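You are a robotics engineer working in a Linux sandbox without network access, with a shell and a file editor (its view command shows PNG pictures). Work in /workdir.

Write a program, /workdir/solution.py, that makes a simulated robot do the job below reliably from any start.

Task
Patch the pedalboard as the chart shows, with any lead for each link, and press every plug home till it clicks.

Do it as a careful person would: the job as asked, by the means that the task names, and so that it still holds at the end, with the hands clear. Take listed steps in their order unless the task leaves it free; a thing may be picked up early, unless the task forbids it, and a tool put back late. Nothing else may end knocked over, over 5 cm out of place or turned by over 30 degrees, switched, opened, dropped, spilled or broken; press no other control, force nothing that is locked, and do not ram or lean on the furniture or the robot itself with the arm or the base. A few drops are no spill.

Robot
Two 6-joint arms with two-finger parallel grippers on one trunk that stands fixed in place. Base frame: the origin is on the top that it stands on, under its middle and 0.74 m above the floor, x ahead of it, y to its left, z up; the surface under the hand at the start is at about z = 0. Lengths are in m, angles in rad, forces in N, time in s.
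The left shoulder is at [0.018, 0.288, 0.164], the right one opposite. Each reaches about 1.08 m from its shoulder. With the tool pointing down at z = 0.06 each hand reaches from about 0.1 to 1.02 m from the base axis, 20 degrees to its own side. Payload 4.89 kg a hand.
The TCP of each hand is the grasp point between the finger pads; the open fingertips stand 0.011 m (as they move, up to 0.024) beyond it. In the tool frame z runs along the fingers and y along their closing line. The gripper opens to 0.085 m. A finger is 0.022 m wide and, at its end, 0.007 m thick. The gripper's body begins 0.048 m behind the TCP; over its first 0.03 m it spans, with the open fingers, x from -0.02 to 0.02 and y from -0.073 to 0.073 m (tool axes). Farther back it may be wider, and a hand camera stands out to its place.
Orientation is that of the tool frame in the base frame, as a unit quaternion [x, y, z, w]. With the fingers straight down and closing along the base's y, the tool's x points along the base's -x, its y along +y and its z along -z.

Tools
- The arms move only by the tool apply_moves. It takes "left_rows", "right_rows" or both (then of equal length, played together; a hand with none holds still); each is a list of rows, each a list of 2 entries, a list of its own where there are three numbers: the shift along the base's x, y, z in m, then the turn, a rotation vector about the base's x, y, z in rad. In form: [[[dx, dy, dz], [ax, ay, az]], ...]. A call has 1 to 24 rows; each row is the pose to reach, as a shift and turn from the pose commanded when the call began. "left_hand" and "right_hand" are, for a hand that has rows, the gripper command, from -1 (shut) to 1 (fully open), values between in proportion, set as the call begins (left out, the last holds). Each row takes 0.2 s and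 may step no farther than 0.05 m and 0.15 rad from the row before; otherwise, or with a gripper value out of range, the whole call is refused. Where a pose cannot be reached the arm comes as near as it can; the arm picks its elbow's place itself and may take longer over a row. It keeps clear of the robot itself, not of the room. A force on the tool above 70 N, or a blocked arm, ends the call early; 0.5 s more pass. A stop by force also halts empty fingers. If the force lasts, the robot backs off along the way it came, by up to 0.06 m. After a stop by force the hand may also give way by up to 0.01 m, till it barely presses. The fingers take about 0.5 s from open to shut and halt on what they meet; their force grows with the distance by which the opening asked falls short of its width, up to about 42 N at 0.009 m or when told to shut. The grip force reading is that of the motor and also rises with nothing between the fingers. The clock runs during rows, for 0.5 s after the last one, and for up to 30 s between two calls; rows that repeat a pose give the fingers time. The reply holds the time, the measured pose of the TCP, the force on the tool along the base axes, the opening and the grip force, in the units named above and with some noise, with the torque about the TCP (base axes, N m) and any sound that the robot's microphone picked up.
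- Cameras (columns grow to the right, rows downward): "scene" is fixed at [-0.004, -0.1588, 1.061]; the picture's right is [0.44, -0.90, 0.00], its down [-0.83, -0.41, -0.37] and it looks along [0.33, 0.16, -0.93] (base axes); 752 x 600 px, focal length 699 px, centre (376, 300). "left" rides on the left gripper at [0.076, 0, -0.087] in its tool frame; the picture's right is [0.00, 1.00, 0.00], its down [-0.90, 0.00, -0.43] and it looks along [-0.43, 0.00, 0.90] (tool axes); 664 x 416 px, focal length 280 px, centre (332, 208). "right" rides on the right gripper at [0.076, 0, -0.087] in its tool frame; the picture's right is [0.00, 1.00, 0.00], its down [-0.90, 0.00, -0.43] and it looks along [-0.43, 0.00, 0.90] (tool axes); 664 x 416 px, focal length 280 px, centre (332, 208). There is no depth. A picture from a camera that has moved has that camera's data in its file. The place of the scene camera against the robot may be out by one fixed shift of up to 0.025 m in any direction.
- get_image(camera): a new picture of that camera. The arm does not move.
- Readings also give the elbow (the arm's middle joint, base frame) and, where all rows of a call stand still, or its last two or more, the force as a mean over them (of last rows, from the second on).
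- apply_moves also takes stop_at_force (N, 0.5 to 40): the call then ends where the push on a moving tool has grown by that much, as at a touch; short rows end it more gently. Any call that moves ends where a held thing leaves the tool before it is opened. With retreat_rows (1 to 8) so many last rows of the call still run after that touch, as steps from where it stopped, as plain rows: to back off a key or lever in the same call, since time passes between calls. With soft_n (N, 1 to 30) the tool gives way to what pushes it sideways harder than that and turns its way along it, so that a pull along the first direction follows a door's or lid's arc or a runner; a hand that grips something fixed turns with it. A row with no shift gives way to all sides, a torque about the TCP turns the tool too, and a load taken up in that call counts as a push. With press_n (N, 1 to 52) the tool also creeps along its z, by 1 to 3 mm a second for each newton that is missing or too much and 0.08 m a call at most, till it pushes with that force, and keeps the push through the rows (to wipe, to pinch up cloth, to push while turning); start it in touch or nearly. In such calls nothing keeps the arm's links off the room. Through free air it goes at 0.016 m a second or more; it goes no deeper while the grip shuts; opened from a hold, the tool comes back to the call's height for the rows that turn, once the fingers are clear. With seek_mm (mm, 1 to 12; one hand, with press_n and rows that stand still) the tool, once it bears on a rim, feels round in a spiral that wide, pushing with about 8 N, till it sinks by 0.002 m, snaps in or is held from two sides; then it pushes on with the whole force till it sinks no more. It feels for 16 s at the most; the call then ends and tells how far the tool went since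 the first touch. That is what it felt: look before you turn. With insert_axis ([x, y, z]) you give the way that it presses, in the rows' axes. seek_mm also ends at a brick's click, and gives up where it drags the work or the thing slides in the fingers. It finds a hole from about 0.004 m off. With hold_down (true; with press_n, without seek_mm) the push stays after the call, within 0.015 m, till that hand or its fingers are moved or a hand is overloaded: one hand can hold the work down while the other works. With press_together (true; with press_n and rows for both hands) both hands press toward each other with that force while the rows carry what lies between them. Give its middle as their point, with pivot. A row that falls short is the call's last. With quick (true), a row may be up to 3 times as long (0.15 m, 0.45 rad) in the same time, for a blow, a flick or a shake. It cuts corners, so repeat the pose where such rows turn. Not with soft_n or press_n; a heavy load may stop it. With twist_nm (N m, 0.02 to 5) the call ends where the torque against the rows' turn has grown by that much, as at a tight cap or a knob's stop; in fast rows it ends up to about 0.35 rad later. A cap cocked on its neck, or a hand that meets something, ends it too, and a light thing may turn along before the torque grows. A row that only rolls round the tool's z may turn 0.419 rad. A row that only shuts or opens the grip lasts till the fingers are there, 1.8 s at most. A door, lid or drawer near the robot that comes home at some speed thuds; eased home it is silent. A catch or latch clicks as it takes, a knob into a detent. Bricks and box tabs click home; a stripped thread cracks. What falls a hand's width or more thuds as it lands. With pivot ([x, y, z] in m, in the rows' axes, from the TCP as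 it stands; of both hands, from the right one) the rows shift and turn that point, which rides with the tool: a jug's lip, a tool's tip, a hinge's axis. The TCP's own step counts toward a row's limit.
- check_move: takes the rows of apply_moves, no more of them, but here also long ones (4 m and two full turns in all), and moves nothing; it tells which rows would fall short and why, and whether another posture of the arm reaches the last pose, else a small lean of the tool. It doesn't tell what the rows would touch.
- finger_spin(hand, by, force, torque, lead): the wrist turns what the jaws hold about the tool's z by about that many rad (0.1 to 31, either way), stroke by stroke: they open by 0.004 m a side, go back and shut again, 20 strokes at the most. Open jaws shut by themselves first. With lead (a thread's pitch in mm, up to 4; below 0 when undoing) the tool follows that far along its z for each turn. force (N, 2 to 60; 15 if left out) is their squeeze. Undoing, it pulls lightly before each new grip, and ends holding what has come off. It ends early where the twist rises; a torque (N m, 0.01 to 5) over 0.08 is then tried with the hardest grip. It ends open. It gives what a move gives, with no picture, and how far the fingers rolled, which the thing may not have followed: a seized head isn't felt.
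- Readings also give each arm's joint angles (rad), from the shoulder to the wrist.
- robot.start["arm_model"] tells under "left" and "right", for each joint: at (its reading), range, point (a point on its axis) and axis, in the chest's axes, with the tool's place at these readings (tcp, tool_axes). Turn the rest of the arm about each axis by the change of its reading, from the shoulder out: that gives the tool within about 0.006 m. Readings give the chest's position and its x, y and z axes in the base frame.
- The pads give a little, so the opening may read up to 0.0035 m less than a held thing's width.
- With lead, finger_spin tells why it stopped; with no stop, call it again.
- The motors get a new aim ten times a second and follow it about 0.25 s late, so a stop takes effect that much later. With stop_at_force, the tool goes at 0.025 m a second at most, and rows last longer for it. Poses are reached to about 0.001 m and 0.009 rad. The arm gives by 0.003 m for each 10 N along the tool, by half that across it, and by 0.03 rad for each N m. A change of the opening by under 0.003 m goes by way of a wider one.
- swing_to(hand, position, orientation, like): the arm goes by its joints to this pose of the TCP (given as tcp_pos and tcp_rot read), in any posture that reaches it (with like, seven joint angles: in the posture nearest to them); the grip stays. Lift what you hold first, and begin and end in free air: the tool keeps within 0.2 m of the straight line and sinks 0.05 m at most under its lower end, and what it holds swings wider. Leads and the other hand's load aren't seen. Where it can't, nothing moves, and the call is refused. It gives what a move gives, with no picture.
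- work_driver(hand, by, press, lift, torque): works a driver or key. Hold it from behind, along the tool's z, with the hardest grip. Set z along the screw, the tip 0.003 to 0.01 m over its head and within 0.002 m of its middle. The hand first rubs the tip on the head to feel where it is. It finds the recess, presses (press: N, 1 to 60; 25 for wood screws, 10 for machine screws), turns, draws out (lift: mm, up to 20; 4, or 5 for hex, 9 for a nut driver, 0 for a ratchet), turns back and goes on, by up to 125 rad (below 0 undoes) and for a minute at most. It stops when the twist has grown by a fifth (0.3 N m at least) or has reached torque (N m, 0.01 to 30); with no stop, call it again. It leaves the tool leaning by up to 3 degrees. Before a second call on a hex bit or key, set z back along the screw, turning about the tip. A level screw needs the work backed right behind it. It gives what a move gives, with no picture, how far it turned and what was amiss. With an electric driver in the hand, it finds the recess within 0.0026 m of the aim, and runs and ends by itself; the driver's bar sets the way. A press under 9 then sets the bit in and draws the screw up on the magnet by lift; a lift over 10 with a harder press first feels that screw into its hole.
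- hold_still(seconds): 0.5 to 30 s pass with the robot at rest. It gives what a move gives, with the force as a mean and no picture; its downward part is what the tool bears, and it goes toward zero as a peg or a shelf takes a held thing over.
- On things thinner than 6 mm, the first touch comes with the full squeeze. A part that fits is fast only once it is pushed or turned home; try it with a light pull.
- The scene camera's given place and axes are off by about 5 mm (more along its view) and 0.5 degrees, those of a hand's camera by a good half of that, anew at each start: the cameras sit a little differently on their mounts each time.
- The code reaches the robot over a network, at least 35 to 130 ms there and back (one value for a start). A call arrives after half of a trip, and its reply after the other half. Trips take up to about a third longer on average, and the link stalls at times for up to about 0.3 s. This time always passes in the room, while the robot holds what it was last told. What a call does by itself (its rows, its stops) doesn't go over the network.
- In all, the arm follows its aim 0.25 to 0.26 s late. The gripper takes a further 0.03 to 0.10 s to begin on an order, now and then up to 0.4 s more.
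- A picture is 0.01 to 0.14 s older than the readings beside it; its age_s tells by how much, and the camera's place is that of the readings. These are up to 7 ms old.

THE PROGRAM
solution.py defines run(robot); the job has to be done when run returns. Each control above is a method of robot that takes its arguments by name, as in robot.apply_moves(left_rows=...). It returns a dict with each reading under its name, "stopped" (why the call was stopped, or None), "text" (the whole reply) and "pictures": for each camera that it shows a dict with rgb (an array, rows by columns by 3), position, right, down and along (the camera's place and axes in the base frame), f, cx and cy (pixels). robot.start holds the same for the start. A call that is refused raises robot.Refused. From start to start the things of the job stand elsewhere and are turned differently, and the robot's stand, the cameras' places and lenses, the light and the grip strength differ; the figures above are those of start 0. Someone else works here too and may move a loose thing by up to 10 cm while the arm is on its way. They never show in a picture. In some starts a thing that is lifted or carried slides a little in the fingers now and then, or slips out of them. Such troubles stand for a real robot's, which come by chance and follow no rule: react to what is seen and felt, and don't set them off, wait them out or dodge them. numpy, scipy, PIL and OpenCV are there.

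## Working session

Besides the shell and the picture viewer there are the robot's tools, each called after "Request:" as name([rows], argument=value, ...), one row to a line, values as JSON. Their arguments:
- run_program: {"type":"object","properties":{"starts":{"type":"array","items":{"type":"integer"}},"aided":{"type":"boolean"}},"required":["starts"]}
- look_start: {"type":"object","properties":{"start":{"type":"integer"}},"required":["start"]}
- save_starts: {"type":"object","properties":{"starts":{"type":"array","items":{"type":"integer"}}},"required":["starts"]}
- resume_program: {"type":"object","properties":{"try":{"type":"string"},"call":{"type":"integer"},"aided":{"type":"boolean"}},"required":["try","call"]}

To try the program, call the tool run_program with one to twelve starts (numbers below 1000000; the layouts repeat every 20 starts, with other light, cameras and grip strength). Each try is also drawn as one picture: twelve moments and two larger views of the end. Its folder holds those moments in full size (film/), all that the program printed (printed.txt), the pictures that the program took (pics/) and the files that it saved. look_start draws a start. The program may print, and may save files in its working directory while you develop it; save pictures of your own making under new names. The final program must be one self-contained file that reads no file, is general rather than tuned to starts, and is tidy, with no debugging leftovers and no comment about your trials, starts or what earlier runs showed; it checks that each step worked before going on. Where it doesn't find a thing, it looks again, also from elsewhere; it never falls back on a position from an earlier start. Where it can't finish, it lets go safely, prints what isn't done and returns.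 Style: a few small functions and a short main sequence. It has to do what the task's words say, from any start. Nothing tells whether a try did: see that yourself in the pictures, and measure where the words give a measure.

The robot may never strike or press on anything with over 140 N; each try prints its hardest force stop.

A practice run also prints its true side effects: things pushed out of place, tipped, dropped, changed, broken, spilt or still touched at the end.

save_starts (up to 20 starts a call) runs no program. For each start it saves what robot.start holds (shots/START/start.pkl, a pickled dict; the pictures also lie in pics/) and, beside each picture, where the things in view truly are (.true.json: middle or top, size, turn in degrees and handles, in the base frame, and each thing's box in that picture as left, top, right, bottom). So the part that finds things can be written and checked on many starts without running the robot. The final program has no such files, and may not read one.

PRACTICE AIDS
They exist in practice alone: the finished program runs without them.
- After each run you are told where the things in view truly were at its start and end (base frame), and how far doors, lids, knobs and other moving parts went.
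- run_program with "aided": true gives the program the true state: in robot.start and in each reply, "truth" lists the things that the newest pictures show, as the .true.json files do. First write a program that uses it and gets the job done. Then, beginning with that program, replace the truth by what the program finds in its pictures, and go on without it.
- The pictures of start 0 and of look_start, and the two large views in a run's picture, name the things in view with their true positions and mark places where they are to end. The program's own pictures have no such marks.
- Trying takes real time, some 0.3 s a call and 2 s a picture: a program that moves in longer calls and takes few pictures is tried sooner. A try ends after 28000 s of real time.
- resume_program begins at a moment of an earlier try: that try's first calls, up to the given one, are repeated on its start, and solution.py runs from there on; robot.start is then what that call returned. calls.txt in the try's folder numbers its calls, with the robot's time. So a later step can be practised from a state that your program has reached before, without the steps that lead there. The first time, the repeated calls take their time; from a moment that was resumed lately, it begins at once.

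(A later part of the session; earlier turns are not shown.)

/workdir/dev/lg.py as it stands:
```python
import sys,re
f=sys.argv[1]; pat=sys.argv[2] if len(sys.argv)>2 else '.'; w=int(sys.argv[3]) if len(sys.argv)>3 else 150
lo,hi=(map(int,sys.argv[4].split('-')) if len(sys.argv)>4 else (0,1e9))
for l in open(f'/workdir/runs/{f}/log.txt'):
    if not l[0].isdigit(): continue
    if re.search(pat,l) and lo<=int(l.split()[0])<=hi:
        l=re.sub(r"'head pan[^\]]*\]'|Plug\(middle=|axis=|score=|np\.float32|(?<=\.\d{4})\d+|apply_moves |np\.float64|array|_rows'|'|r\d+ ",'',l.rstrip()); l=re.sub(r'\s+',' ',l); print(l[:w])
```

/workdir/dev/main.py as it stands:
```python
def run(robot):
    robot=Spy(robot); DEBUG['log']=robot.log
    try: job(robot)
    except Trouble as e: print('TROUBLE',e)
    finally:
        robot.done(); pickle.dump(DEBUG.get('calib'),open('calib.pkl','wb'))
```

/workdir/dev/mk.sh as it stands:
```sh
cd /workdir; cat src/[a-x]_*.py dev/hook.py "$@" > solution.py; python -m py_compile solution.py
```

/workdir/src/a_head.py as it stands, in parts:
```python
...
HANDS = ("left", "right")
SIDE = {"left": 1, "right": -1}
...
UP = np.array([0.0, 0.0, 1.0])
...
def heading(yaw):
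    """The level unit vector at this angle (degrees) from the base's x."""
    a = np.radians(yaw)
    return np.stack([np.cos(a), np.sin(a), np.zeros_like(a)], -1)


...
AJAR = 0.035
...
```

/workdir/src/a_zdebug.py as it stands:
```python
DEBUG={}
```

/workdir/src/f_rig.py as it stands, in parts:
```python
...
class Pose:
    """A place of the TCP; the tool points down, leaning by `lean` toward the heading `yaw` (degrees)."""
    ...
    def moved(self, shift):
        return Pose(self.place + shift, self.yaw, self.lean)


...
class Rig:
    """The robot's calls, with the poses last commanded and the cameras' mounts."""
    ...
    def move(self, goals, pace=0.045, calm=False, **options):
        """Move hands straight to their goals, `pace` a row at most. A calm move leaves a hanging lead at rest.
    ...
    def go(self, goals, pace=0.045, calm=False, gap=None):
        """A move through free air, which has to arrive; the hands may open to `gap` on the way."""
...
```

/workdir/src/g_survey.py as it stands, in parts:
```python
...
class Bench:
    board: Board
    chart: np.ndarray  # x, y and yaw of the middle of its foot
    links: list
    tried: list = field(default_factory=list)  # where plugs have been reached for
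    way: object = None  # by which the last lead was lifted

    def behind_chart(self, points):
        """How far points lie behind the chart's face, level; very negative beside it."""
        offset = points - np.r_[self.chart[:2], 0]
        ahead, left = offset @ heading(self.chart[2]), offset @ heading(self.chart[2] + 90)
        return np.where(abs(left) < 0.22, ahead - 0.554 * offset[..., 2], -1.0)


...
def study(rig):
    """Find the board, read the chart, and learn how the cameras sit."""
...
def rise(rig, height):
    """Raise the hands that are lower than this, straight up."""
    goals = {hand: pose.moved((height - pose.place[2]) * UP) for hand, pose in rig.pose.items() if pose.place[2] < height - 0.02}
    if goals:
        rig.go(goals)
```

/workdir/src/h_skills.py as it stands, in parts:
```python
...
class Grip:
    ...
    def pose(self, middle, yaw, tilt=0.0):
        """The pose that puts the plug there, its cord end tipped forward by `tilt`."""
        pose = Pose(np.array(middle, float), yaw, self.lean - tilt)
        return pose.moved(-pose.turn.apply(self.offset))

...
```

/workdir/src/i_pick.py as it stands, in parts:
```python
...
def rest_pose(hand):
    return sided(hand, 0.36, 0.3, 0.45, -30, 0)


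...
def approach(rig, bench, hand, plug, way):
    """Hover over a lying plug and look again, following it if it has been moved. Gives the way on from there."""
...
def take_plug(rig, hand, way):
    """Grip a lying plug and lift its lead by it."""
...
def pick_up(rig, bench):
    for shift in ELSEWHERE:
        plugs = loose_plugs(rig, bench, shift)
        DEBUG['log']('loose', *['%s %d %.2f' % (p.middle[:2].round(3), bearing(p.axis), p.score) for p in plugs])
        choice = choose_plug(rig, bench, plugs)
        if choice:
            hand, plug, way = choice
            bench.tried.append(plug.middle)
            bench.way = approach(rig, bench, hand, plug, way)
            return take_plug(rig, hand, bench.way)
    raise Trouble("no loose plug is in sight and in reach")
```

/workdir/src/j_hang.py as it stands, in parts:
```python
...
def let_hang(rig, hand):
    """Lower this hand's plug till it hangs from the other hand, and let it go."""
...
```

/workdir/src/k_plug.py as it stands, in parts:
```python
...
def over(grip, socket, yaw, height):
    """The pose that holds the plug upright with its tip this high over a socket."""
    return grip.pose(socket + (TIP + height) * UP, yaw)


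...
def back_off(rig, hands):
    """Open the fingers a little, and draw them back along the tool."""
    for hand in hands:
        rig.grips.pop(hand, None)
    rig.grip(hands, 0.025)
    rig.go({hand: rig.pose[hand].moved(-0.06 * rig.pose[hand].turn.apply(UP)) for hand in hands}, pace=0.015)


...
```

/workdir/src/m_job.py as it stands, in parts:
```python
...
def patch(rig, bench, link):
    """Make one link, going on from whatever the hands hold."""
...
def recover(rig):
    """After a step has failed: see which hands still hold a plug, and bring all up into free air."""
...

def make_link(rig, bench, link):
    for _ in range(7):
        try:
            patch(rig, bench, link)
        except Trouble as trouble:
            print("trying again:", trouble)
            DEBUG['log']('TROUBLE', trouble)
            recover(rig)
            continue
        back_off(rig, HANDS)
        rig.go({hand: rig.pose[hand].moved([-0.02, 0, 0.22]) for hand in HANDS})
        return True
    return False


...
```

```bash
cd /workdir && python - <<'E'
s=open('src/g_survey.py').read()
s=s.replace("    way: object = None  # by which the last lead was lifted\n","")
open('src/g_survey.py','w').write(s)
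s=open('src/i_pick.py').read()
s=s.replace('''            bench.way = approach(rig, bench, hand, plug, way)
            return take_plug(rig, hand, bench.way)
''','''            return take_plug(rig, hand, approach(rig, bench, hand, plug, way))
''')
open('src/i_pick.py','w').write(s)
s=open('src/m_job.py').read()
a=s.index('def make_link')
s=s[:a]+'''def put_down(rig, bench):
    """Lay a lead that is still held on the table, beside the board."""
    if len(rig.grips) == 2:
        let_hang(rig, "left")
        rig.go({"left": rig.pose["left"].moved(-0.1 * heading(rig.pose["left"].yaw))})
        rig.go({"left": rest_pose("left")})
    for hand, grip in list(rig.grips.items()):
        y, lean = min(bench.board.middle[1] + SIDE[hand] * 0.31, 0.38), min(grip.lean - 90, 0) * (grip.lean > 45)
        for x, z in [(0.24, 0.55), (0.24, 0.36), (0.33, 0.1)]:
            rig.go({hand: Pose(np.array([x, y, z]), 0, lean)}, calm=True)
        rig.move({hand: rig.pose[hand].moved(-0.07 * UP)}, pace=0.005, stop_at_force=3)
        del rig.grips[hand]
        rig.grip([hand], AJAR)
        rise(rig, 0.38)


def make_link(rig, bench, link):
    """Try a link several times over. Tells whether both plugs clicked."""
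    for attempt in range(10):
        try:
            if attempt:
                recover(rig)
            if attempt == 6:
                put_down(rig, bench)
            patch(rig, bench, link)
        except Trouble as trouble:
            print("trying again:", trouble)
            DEBUG['log']('TROUBLE', trouble)
            continue
        back_off(rig, HANDS)
        rig.go({hand: rig.pose[hand].moved([-0.02, 0, 0.22]) for hand in HANDS})
        return True
    return False


def job(robot):
    rig = Rig(robot)
    bench = study(rig)
    DEBUG['calib'] = bench.board.middle, bench.board.yaw, rig.mounts
    for link in bench.links:
        if not make_link(rig, bench, link):
            print("not done:", link)
            recover(rig)
            put_down(rig, bench)
            break
    rig.go({hand: rest_pose(hand) for hand in HANDS})


'''
open('src/m_job.py','w').write(s)
E
sh dev/mk.sh dev/main.py
```

```text
(no output)
```

Request:
run_program(starts=[40,41,43,45,49,51,53,54])

```text
start 40: the program ran to its end; ended at 398 s after 311 calls; force stops 0; side effects: none; picture: runs/022_start40/film.png
truly, at the start (base frame, m): red patch lead middle [0.165, 0.269, 0.003]; red jack plug middle [0.048, 0.238, 0.007], turned -86.0 degrees; yellow patch lead middle [0.323, 0.364, 0.003]; yellow jack plug middle [0.204, 0.346, 0.007], turned -71.0 degrees; yellow jack plug middle [0.218, 0.305, 0.007], turned -72.0 degrees; purple patch lead middle [0.213, -0.181, 0.003]; purple jack plug middle [0.093, -0.167, 0.007], turned -86.0 degrees; purple jack plug middle [0.095, -0.211, 0.007], turned -86.0 degrees; grey patch lead middle [0.268, -0.302, 0.003]; grey jack plug middle [0.151, -0.272, 0.007], turned -94.0 degrees; grey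 jack plug middle [0.148, -0.316, 0.007], turned -94.0 degrees; pink patch lead middle [0.346, -0.429, 0.003]; pink jack plug middle [0.225, -0.418, 0.007], turned -85.0 degrees; pink jack plug middle [0.229, -0.462, 0.007], turned -85.0 degrees; patch chart middle [0.515, -0.052, 0.133], turned -90.0 degrees; red t-shirt middle [0.268, -0.804, 0.026]
truly, at the end (base frame, m): red patch lead middle [0.165, 0.269, 0.003]; red jack plug middle [0.048, 0.238, 0.007], turned -86.0 degrees; yellow patch lead middle [0.354, -0.213, 0.016]; yellow jack plug middle [0.303, -0.261, 0.014], turned -104.0 degrees; yellow jack plug middle [0.278, -0.235, 0.011], turned 61.0 degrees; purple patch lead middle [0.213, -0.181, 0.003]; purple jack plug middle [0.093, -0.167, 0.007], turned -86.0 degrees; purple jack plug middle [0.095, -0.211, 0.007], turned -86.0 degrees; grey patch lead middle [0.268, -0.304, 0.003]; grey jack plug middle [0.151, -0.272, 0.007], turned -94.0 degrees; grey jack plug middle [0.148, -0.316, 0.007], turned -94.0 degrees; pink patch lead middle [0.346, -0.429, 0.003]; pink jack plug middle [0.225, -0.418, 0.007], turned -85.0 degrees; pink jack plug middle [0.229, -0.462, 0.007], turned -85.0 degrees
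trying again: the sockets are out of reach with these grips
trying again: a plug sits badly in the fingers
trying again: a plug sits badly in the fingers
trying again: a plug sits badly in the fingers
trying again: a plug sits badly in the fingers
trying again: a plug sits badly in the fingers
trying again: a plug sits badly in the fingers
trying again: the hanging plug is not between the fingers
trying again: the hanging plug is not between the fingers
trying again: the hanging plug is not between the fingers
not done: (np.int64(0), np.int64(5))

start 41: the program ran to its end; ended at 417 s after 382 calls; force stops 0; side effects: none; picture: runs/022_start41/film.png
truly, at the start (base frame, m): red patch lead middle [0.24, 0.268, 0.038]; red jack plug middle [0.152, 0.329, 0.007], turned -114.0 degrees; red jack plug middle [0.134, 0.289, 0.007], turned -114.0 degrees; yellow patch lead middle [0.359, 0.416, 0.003]; yellow jack plug middle [0.239, 0.404, 0.007], turned -74.0 degrees; yellow jack plug middle [0.251, 0.362, 0.007], turned -74.0 degrees; purple patch lead middle [0.241, -0.01, 0.003]; purple jack plug middle [0.123, -0.037, 0.007], turned -67.0 degrees; purple jack plug middle [0.14, -0.077, 0.007], turned -67.0 degrees; grey patch lead middle [0.356, -0.203, 0.003]; grey jack plug middle [0.24, -0.238, 0.007], turned -63.0 degrees; grey jack plug middle [0.26, -0.277, 0.007], turned -63.0 degrees; pink patch lead middle [0.448, -0.405, 0.003]; pink jack plug middle [0.343, -0.344, 0.007], turned -110.0 degrees; pink jack plug middle [0.329, -0.386, 0.007], turned -110.0 degrees; pedalboard middle [0.308, 0.105, 0.039], turned -87.0 degrees
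truly, at the end (base frame, m): red patch lead middle [0.24, 0.268, 0.038]; red jack plug middle [0.152, 0.329, 0.007], turned -114.0 degrees; red jack plug middle [0.134, 0.289, 0.007], turned -114.0 degrees; yellow patch lead middle [0.359, 0.416, 0.003]; yellow jack plug middle [0.239, 0.404, 0.007], turned -74.0 degrees; yellow jack plug middle [0.251, 0.362, 0.007], turned -74.0 degrees; purple patch lead middle [0.406, -0.171, 0.015]; purple jack plug middle [0.305, -0.172, 0.007], turned 124.0 degrees; purple jack plug middle [0.317, -0.192, 0.007], turned -32.0 degrees; grey patch lead middle [0.4, -0.167, 0.02]; grey jack plug middle [0.324, -0.21, 0.011], turned 73.0 degrees; grey jack plug middle [0.289, -0.134, 0.009], turned -123.0 degrees; pink patch lead middle [0.448, -0.405, 0.003]; pink jack plug middle [0.343, -0.344, 0.007], turned -110.0 degrees; pink jack plug middle [0.329, -0.386, 0.007], turned -110.0 degrees
trying again: the sockets are out of reach with these grips
trying again: a plug sits badly in the fingers
trying again: a plug sits badly in the fingers
trying again: a plug sits badly in the fingers
trying again: a plug sits badly in the fingers
trying again: a plug sits badly in the fingers
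trying again: the sockets are out of reach with these grips
trying again: the sockets are out of reach with these grips
trying again: the sockets are out of reach with these grips
trying again: the sockets are out of reach with these grips
not done: (np.int64(0), np.int64(5))

start 43: the program ran to its end; ended at 478 s after 462 calls; force stops 0; side effects: none; picture: runs/022_start43/film.png
truly, at the start (base frame, m): red patch lead middle [0.454, 0.376, 0.003]; red jack plug middle [0.335, 0.399, 0.007], turned -90.0 degrees; red jack plug middle [0.335, 0.355, 0.007], turned -90.0 degrees; yellow patch lead middle [0.221, 0.245, 0.003]; yellow jack plug middle [0.11, 0.196, 0.007], turned -56.0 degrees; yellow jack plug middle [0.135, 0.159, 0.007], turned -56.0 degrees; grey patch lead middle [0.413, -0.39, 0.003]; grey jack plug middle [0.334, -0.298, 0.007], turned -129.0 degrees; grey jack plug middle [0.307, -0.333, 0.007], turned -129.0 degrees; pink patch lead middle [0.282, -0.358, 0.003]; patch chart middle [0.529, 0.1, 0.133], turned -85.0 degrees; pedalboard middle [0.29, 0.04, 0.039], turned -98.0 degrees
truly, at the end (base frame, m): red patch lead middle [0.454, 0.376, 0.003]; red jack plug middle [0.335, 0.399, 0.007], turned -90.0 degrees; red jack plug middle [0.335, 0.355, 0.007], turned -90.0 degrees; yellow patch lead middle [0.411, -0.23, 0.004]; yellow jack plug middle [0.325, -0.256, 0.02], turned -2.0 degrees; yellow jack plug middle [0.304, -0.258, 0.007], turned -103.0 degrees; purple patch lead middle [0.222, -0.243, 0.003]; purple jack plug middle [0.128, -0.167, 0.007], turned -120.0 degrees; purple jack plug middle [0.109, -0.2, 0.007], turned -122.0 degrees; grey patch lead middle [0.413, -0.391, 0.003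]; grey jack plug middle [0.336, -0.298, 0.007], turned -131.0 degrees; grey jack plug middle [0.307, -0.333, 0.007], turned -129.0 degrees; pink patch lead middle [0.42, -0.234, 0.018]; pink jack plug middle [0.34, -0.273, 0.021], turned 70.0 degrees; pink jack plug middle [0.307, -0.184, 0.008], turned -128.0 degrees; patch chart middle [0.529, 0.1, 0.133], turned -85.0 degrees
trying again: the sockets are out of reach with these grips
trying again: the sockets are out of reach with these grips
trying again: the sockets are out of reach with these grips
trying again: the sockets are out of reach with these grips
trying again: the sockets are out of reach with these grips
trying again: the sockets are out of reach with these grips
trying again: the fingers missed the plug
trying again: the sockets are out of reach with these grips
trying again: the sockets are out of reach with these grips
trying again: a plug sits badly in the fingers
not done: (np.int64(0), np.int64(5))

start 45: the program ran to its end; ended at 621 s after 496 calls; force stops 0; side effects: none; picture: runs/022_start45/film.png
truly, at the start (base frame, m): red patch lead middle [0.382, 0.429, 0.003]; red jack plug middle [0.261, 0.44, 0.007], turned -84.0 degrees; red jack plug middle [0.265, 0.396, 0.007], turned -84.0 degrees; yellow patch lead middle [0.32, 0.339, 0.003]; yellow jack plug middle [0.198, 0.344, 0.007], turned -82.0 degrees; yellow jack plug middle [0.204, 0.301, 0.007], turned -82.0 degrees; purple patch lead middle [0.284, -0.165, 0.003]; purple jack plug middle [0.167, -0.131, 0.007], turned -93.0 degrees; purple jack plug middle [0.165, -0.175, 0.007], turned -93.0 degrees; grey patch lead middle [0.281, -0.364, 0.003]; grey jack plug middle [0.181, -0.305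, 0.007], turned -119.0 degrees; grey jack plug middle [0.159, -0.344, 0.007], turned -119.0 degrees; pink patch lead middle [0.456, -0.399, 0.003]; pink jack plug middle [0.335, -0.404, 0.007], turned -77.0 degrees; pink jack plug middle [0.345, -0.447, 0.007], turned -77.0 degrees; patch chart middle [0.583, 0.018, 0.133], turned -98.0 degrees
truly, at the end (base frame, m): red patch lead middle [0.328, 0.056, 0.103]; red jack plug middle [0.362, -0.044, 0.071], turned -21.0 degrees; red jack plug middle [0.367, 0.146, 0.071], turned 169.0 degrees; yellow patch lead middle [0.415, 0.085, 0.141]; yellow jack plug middle [0.368, 0.19, 0.071], turned -163.0 degrees; yellow jack plug middle [0.363, -0.01, 0.071], turned -43.0 degrees; purple patch lead middle [0.411, -0.025, 0.145]; purple jack plug middle [0.365, 0.068, 0.071], turned -145.0 degrees; purple jack plug middle [0.361, -0.122, 0.071], turned -1.0 degrees; grey patch lead middle [0.337, 0.126, 0.095]; grey jack plug middle [0.364, 0.034, 0.071], turned 22.0 degrees; grey jack plug middle [0.369, 0.224, 0.071], turned -142.0 degrees; pink patch lead middle [0.348, 0.014, 0.152]; pink jack plug middle [0.361, -0.088, 0.071], turned 2.0 degrees; pink jack plug middle [0.366, 0.112, 0.071], turned 180.0 degrees
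trying again: a plug sits badly in the fingers
trying again: a plug sits badly in the fingers
trying again: a plug sits badly in the fingers
trying again: a plug sits badly in the fingers
trying again: a plug sits badly in the fingers

start 49: the program ran to its end; ended at 945 s after 786 calls; force stops 1, the hardest at 70 N; side effects: none; picture: runs/022_start49/film.png
truly, at the start (base frame, m): red patch lead middle [0.437, 0.316, 0.003]; red jack plug middle [0.318, 0.343, 0.007], turned -92.0 degrees; red jack plug middle [0.316, 0.3, 0.007], turned -92.0 degrees; yellow patch lead middle [0.275, 0.281, 0.003]; yellow jack plug middle [0.153, 0.282, 0.007], turned -80.0 degrees; yellow jack plug middle [0.161, 0.239, 0.007], turned -80.0 degrees; purple patch lead middle [0.231, -0.275, 0.003]; purple jack plug middle [0.112, -0.256, 0.007], turned -91.0 degrees; purple jack plug middle [0.112, -0.3, 0.007], turned -91.0 degrees; grey patch lead middle [0.306, -0.37, 0.003]; grey jack plug middle [0.202, -0.309, 0.007], turned -110.0 degrees; grey jack plug middle [0.187, -0.351, 0.007], turned -110.0 degrees; pink patch lead middle [0.42, -0.449, 0.003]; pink jack plug middle [0.3, -0.466, 0.007], turned -72.0 degrees; pink jack plug middle [0.314, -0.507, 0.007], turned -72.0 degrees; patch chart middle [0.472, 0.001, 0.133], turned -91.0 degrees
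truly, at the end (base frame, m): red patch lead middle [0.229, 0.066, 0.097]; red jack plug middle [0.258, -0.033, 0.071], turned -23.0 degrees; red jack plug middle [0.277, 0.156, 0.071], turned 175.0 degrees; yellow patch lead middle [0.304, -0.066, 0.138]; yellow jack plug middle [0.266, 0.045, 0.071], turned -171.0 degrees; yellow jack plug middle [0.246, -0.154, 0.071], turned -53.0 degrees; purple patch lead middle [0.392, -0.291, 0.004]; purple jack plug middle [0.298, -0.276, 0.007], turned -30.0 degrees; purple jack plug middle [0.322, -0.299, 0.007], turned -169.0 degrees; grey patch lead middle [0.236, 0.03, 0.118]; grey jack plug middle [0.253, -0.077, 0.071], turned 1.0 degrees; grey jack plug middle [0.274, 0.122, 0.071], turned -167.0 degrees; pink patch lead middle [0.237, -0.01, 0.135]; pink jack plug middle [0.25, -0.111, 0.071], turned -1.0 degrees; pink jack plug middle [0.269, 0.079, 0.071], turned -164.0 degrees; valve shield middle [0.37, 0.426, 0.029], turned -90.0 degrees
trying again: the sockets are out of reach with these grips
trying again: the plug is not where it was seen, or not in reach
trying again: the plug is not where it was seen, or not in reach
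trying again: the sockets are out of reach with these grips
trying again: the sockets are out of reach with these grips
trying again: the sockets are out of reach with these grips
trying again: a plug sits badly in the fingers
trying again: a plug sits badly in the fingers
trying again: the hanging plug is not between the fingers
trying again: the hanging plug is not between the fingers
trying again: the hanging plug is not between the fingers
not done: (np.int64(4), np.int64(9))

start 51: the program ran to its end; ended at 608 s after 529 calls; force stops 0; side effects: none; picture: runs/022_start51/film.png
truly, at the start (base frame, m): red patch lead middle [0.382, 0.332, 0.003]; red jack plug middle [0.263, 0.355, 0.007], turned -90.0 degrees; red jack plug middle [0.263, 0.311, 0.007], turned -90.0 degrees; yellow patch lead middle [0.257, 0.251, 0.003]; yellow jack plug middle [0.137, 0.273, 0.007], turned -90.0 degrees; yellow jack plug middle [0.137, 0.229, 0.007], turned -90.0 degrees; purple patch lead middle [0.228, -0.321, 0.003]; purple jack plug middle [0.119, -0.268, 0.007], turned -106.0 degrees; purple jack plug middle [0.107, -0.31, 0.007], turned -106.0 degrees; grey patch lead middle [0.336, -0.309, 0.004]; grey jack plug middle [0.217, -0.331, 0.008], turned -67.0 degrees; grey jack plug middle [0.233, -0.373, 0.007], turned -69.0 degrees; pink patch lead middle [0.306, -0.527, 0.003]; pink jack plug middle [0.202, -0.464, 0.007], turned -111.0 degrees; pink jack plug middle [0.187, -0.505, 0.007], turned -111.0 degrees; patch chart middle [0.561, 0.02, 0.133], turned -91.0 degrees
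truly, at the end (base frame, m): red patch lead middle [0.204, 0.069, 0.1]; red jack plug middle [0.262, -0.017, 0.071], turned -8.0 degrees; red jack plug middle [0.218, 0.168, 0.071], turned -164.0 degrees; yellow patch lead middle [0.309, 0.007, 0.138]; yellow jack plug middle [0.236, 0.093, 0.071], turned -147.0 degrees; yellow jack plug middle [0.28, -0.092, 0.071], turned -38.0 degrees; purple patch lead middle [0.228, -0.321, 0.003]; purple jack plug middle [0.119, -0.268, 0.007], turned -106.0 degrees; grey patch lead middle [0.225, 0.036, 0.126]; grey jack plug middle [0.272, -0.059, 0.071], turned 22.0 degrees; grey jack plug middle [0.226, 0.135, 0.071], turned -146.0 degrees; pink patch lead middle [0.256, -0.039, 0.169]; pink jack plug middle [0.291, -0.135, 0.071], turned 8.0 degrees; pink jack plug middle [0.244, 0.059, 0.071], turned -149.0 degrees; leaflet middle [0.604, 0.794, 0.133], turned -90.0 degrees; valve shield middle [0.37, 0.55, 0.029], turned -90.0 degrees
trying again: the sockets are out of reach with these grips
trying again: the plug is not where it was seen, or not in reach
trying again: a move was stopped: stopped in row 7 (left hand): the arm was blocked (hand on something outside); the commanded pose is now the measured one
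trying again: a move was stopped: stopped in row 2 (left hand): the arm was blocked (hand on something outside); the commanded pose is now the measured one
trying again: a move was stopped: stopped in row 2 (left hand): the arm was blocked (hand on something outside); the commanded pose is now the measured one
trying again: a move was stopped: stopped in row 2 (left hand): the arm was blocked (hand on something outside); the commanded pose is now the measured one
trying again: a move was stopped: stopped in row 5 (left hand): the arm was blocked (hand on something outside); the commanded pose is now the measured one
trying again: a move was stopped: stopped in row 2 (left hand): the arm was blocked; the commanded pose is now the measured one
trying again: the plug is not where it was seen, or not in reach
trying again: a move was stopped: stopped in row 5 (left hand): the arm was blocked; the commanded pose is now the measured one
trying again: a move was stopped: stopped in row 2 (left hand): the arm was blocked; the commanded pose is now the measured one
not done: (np.int64(4), np.int64(9))
TROUBLE a move was stopped: stopped in row 2 (left hand): the arm was blocked; the commanded pose is now the measured one

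start 53: the program ran to its end; ended at 420 s after 324 calls; force stops 0; side effects: none; picture: runs/022_start53/film.png
truly, at the start (base frame, m): red patch lead middle [0.387, 0.372, 0.003]; red jack plug middle [0.276, 0.42, 0.007], turned -102.0 degrees; red jack plug middle [0.266, 0.377, 0.007], turned -102.0 degrees; yellow patch lead middle [0.265, 0.285, 0.003]; yellow jack plug middle [0.151, 0.324, 0.007], turned -98.0 degrees; yellow jack plug middle [0.144, 0.28, 0.007], turned -98.0 degrees; purple patch lead middle [0.234, -0.21, 0.003]; purple jack plug middle [0.139, -0.135, 0.007], turned -118.0 degrees; purple jack plug middle [0.119, -0.173, 0.007], turned -118.0 degrees; grey patch lead middle [0.283, -0.318, 0.003]; grey jack plug middle [0.192, -0.239, 0.007], turned -119.0 degrees; grey jack plug middle [0.169, -0.276, 0.007], turned -122.0 degrees; pink patch lead middle [0.323, -0.352, 0.005]; pink jack plug middle [0.214, -0.404, 0.007], turned -73.0 degrees; patch chart middle [0.525, 0.034, 0.133], turned -82.0 degrees; valve shield middle [0.42, 0.476, 0.029], turned -90.0 degrees
truly, at the end (base frame, m): red patch lead middle [0.387, 0.372, 0.003]; red jack plug middle [0.276, 0.42, 0.007], turned -102.0 degrees; red jack plug middle [0.266, 0.377, 0.007], turned -102.0 degrees; yellow patch lead middle [0.265, 0.285, 0.003]; yellow jack plug middle [0.151, 0.324, 0.007], turned -98.0 degrees; yellow jack plug middle [0.144, 0.28, 0.007], turned -98.0 degrees; purple patch lead middle [0.391, -0.253, 0.018]; purple jack plug middle [0.322, -0.286, 0.007], turned -122.0 degrees; purple jack plug middle [0.309, -0.246, 0.007], turned 38.0 degrees; grey patch lead middle [0.283, -0.319, 0.003]; grey jack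 plug middle [0.193, -0.239, 0.007], turned -121.0 degrees; grey jack plug middle [0.169, -0.276, 0.007], turned -121.0 degrees; pink patch lead middle [0.323, -0.353, 0.004]; pink jack plug middle [0.202, -0.365, 0.007], turned -77.0 degrees; pink jack plug middle [0.214, -0.404, 0.007], turned -74.0 degrees
trying again: the sockets are out of reach with these grips
trying again: a plug sits badly in the fingers
trying again: a plug sits badly in the fingers
trying again: a plug sits badly in the fingers
trying again: a plug sits badly in the fingers
trying again: a plug sits badly in the fingers
trying again: a plug sits badly in the fingers
trying again: the hanging plug is not between the fingers
trying again: a plug sits badly in the fingers
trying again: the hanging plug is not between the fingers
not done: (np.int64(0), np.int64(5))

start 54: the program ran to its end; ended at 401 s after 315 calls; force stops 0; side effects: none; picture: runs/022_start54/film.png
truly, at the start (base frame, m): red patch lead middle [0.327, 0.397, 0.003]; red jack plug middle [0.231, 0.472, 0.007], turned -118.0 degrees; red jack plug middle [0.211, 0.434, 0.007], turned -118.0 degrees; yellow patch lead middle [0.202, 0.216, 0.003]; yellow jack plug middle [0.113, 0.299, 0.007], turned -123.0 degrees; yellow jack plug middle [0.09, 0.262, 0.007], turned -123.0 degrees; purple patch lead middle [0.206, -0.193, 0.003]; purple jack plug middle [0.097, -0.14, 0.007], turned -106.0 degrees; purple jack plug middle [0.085, -0.182, 0.007], turned -106.0 degrees; grey patch lead middle [0.451, -0.311, 0.003]; grey jack plug middle [0.352, -0.242, 0.007], turned -114.0 degrees; grey jack plug middle [0.334, -0.282, 0.007], turned -114.0 degrees; pink patch lead middle [0.186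, -0.326, 0.003]; pink jack plug middle [0.097, -0.244, 0.007], turned -122.0 degrees; valve shield middle [0.37, 0.65, 0.029], turned -90.0 degrees; valve shield middle [0.37, 0.588, 0.029], turned -90.0 degrees
truly, at the end (base frame, m): red patch lead middle [0.327, 0.397, 0.003]; red jack plug middle [0.231, 0.472, 0.007], turned -118.0 degrees; red jack plug middle [0.211, 0.434, 0.007], turned -118.0 degrees; yellow patch lead middle [0.202, 0.216, 0.003]; yellow jack plug middle [0.113, 0.299, 0.007], turned -123.0 degrees; yellow jack plug middle [0.09, 0.262, 0.007], turned -123.0 degrees; purple patch lead middle [0.368, -0.209, 0.008]; purple jack plug middle [0.288, -0.235, 0.007], turned 7.0 degrees; purple jack plug middle [0.316, -0.245, 0.009], turned -136.0 degrees; grey patch lead middle [0.451, -0.311, 0.003]; grey jack plug middle [0.352, -0.242, 0.007], turned -113.0 degrees; grey jack plug middle [0.334, -0.283, 0.007], turned -115.0 degrees; pink patch lead middle [0.186, -0.326, 0.003]; pink jack plug middle [0.097, -0.244, 0.007], turned -122.0 degrees; pink jack plug middle [0.074, -0.281, 0.007], turned -122.0 degrees
trying again: the sockets are out of reach with these grips
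trying again: the hanging plug does not come to rest in the fingers
trying again: the sockets are out of reach with these grips
trying again: a plug sits badly in the fingers
trying again: a plug sits badly in the fingers
trying again: the hanging plug is not between the fingers
trying again: the hanging plug is not between the fingers
trying again: a plug sits badly in the fingers
trying again: the hanging plug is not between the fingers
trying again: the hanging plug is not between the fingers
not done: (np.int64(0), np.int64(5))
```

```bash
cd /workdir; for r in 40 41 43 53 54; do echo == $r; python dev/lg.py 022_start$r 'grips \{|plugging_yaws' 330 | sed 's/Grip(offset=//g; s/, trusted=True//g; s/plugging_yaws check_move {left: 3, right: 3}//; s/; no clear posture.*//; s/hand would fall short//g' | head -4 | cut -c1-260; done
```

```text
== 40
86 t93.4 grips {left: ([ 0.0104, -0.0002, 0.0138]), lean=(29.2500)), right: ([0.0061, 0.0002, 0.0178]), lean=(32.5))}
87 t93.4  ["left : row 3 (row 3: the arm would meet the robots body; short by 0.062 m and 0.0 rad
88 t93.4  ["left : row 3 (row 3: the arm would meet the robots body; short by 0.062 m and 0.0 rad
89 t93.4  ["left : row 3 (row 3: the arm would meet the robots body; short by 0.068 m and 0.0 rad; another posture of the arm reaches the last pose)"]
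== 41
79 t88.6 grips {left: ([ 0.0096, -0.0008, 0.0146]), lean=(34.45)), right: ([ 0.0061, -0.0009, 0.0178]), lean=(30.6500))}
80 t88.6  ["left : row 2, 3 (row 2: the arm would meet the robots body; short by 0.013 m and 0.0 rad; another posture of the arm reaches the last pose)"]
81 t88.6  ["left : row 2, 3 (row 2: the arm would meet the robots body; short by 0.013 m and 0.0 rad; another posture of the arm reaches the last pose)"]
82 t88.6  ["left : row 2, 3 (row 2: the arm would meet the robots body; short by 0.009 m and 0.0 rad; another posture of the arm reaches the last pose)"]
== 43
82 t97.0 grips {left: ([0.0078, 0. , 0.0203]), lean=(37.45)), right: ([0.0075, 0.0002, 0.0168]), lean=(33.65))}
83 t97.0  ["left : row 3 (row 3: the arm would meet the robots body; short by 0.063 m and 0.0 rad; another posture of the arm reaches the last pose)"]
84 t97.0  ["left : row 3 (row 3: the arm would meet the robots body; short by 0.063 m and 0.0 rad; another posture of the arm reaches the last pose)"]
85 t97.0  ["left : row 3 (row 3: the arm would meet the robots body; short by 0.066 m and 0.0 rad; another posture of the arm reaches the last pose)"]
== 53
85 t96.2 grips {left: ([ 0.0089, -0.0004, 0.0144]), lean=(39.5)), right: ([ 0.0055, -0.0001, 0.0165]), lean=(29.45))}
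86 t96.2  ["left : row 2, 3 (row 2: the arm would meet the robots body; short by 0.011 m and 0.0 rad; another posture of the arm reaches the last pose)"]
87 t96.2  ["left : row 2, 3 (row 2: the arm would meet the robots body; short by 0.011 m and 0.0 rad; another posture of the arm reaches the last pose)"]
88 t96.2  ["left : row 2, 3 (row 2: the arm would meet the robots body; short by 0.026 m and 0.0 rad; another posture of the arm reaches the last pose)"]
== 54
82 t95.8 grips {left: ([ 0.0109, -0.0005, 0.0149]), lean=(37.5500)), right: ([0.0052, 0.0001, 0.0183]), lean=(35.3000))}
83 t95.8  ["left : row 2, 3 (row 2: the arm would meet the robots body; short by 0.031 m and 0.0 rad; another posture of the arm reaches the last pose)"]
84 t95.8  ["left : row 2, 3 (row 2: the arm would meet the robots body; short by 0.031 m and 0.0 rad; another posture of the arm reaches the last pose)"]
85 t95.8  ["left : row 2, 3 (row 2: the arm would meet the robots body; short by 0.051 m and 0.0 radTraceback (most recent call last):
  File "/workdir/dev/lg.py", line 7, in <module>
    l=re.sub(r"'head pan[^\]]*\]'|Plug\(middle=|axis=|score=|np\.float32|(?<=\.\d{4})\d+|apply_moves |np\.float64|array|_rows'|'|r\d+ ",'',l.rstrip()); l=re.sub(r'\s+',' ',l); print(l[:w])
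                                                                                                                                                                                ~~~~~^^^^^^^
BrokenPipeError: [Errno 32] Broken pipe
```

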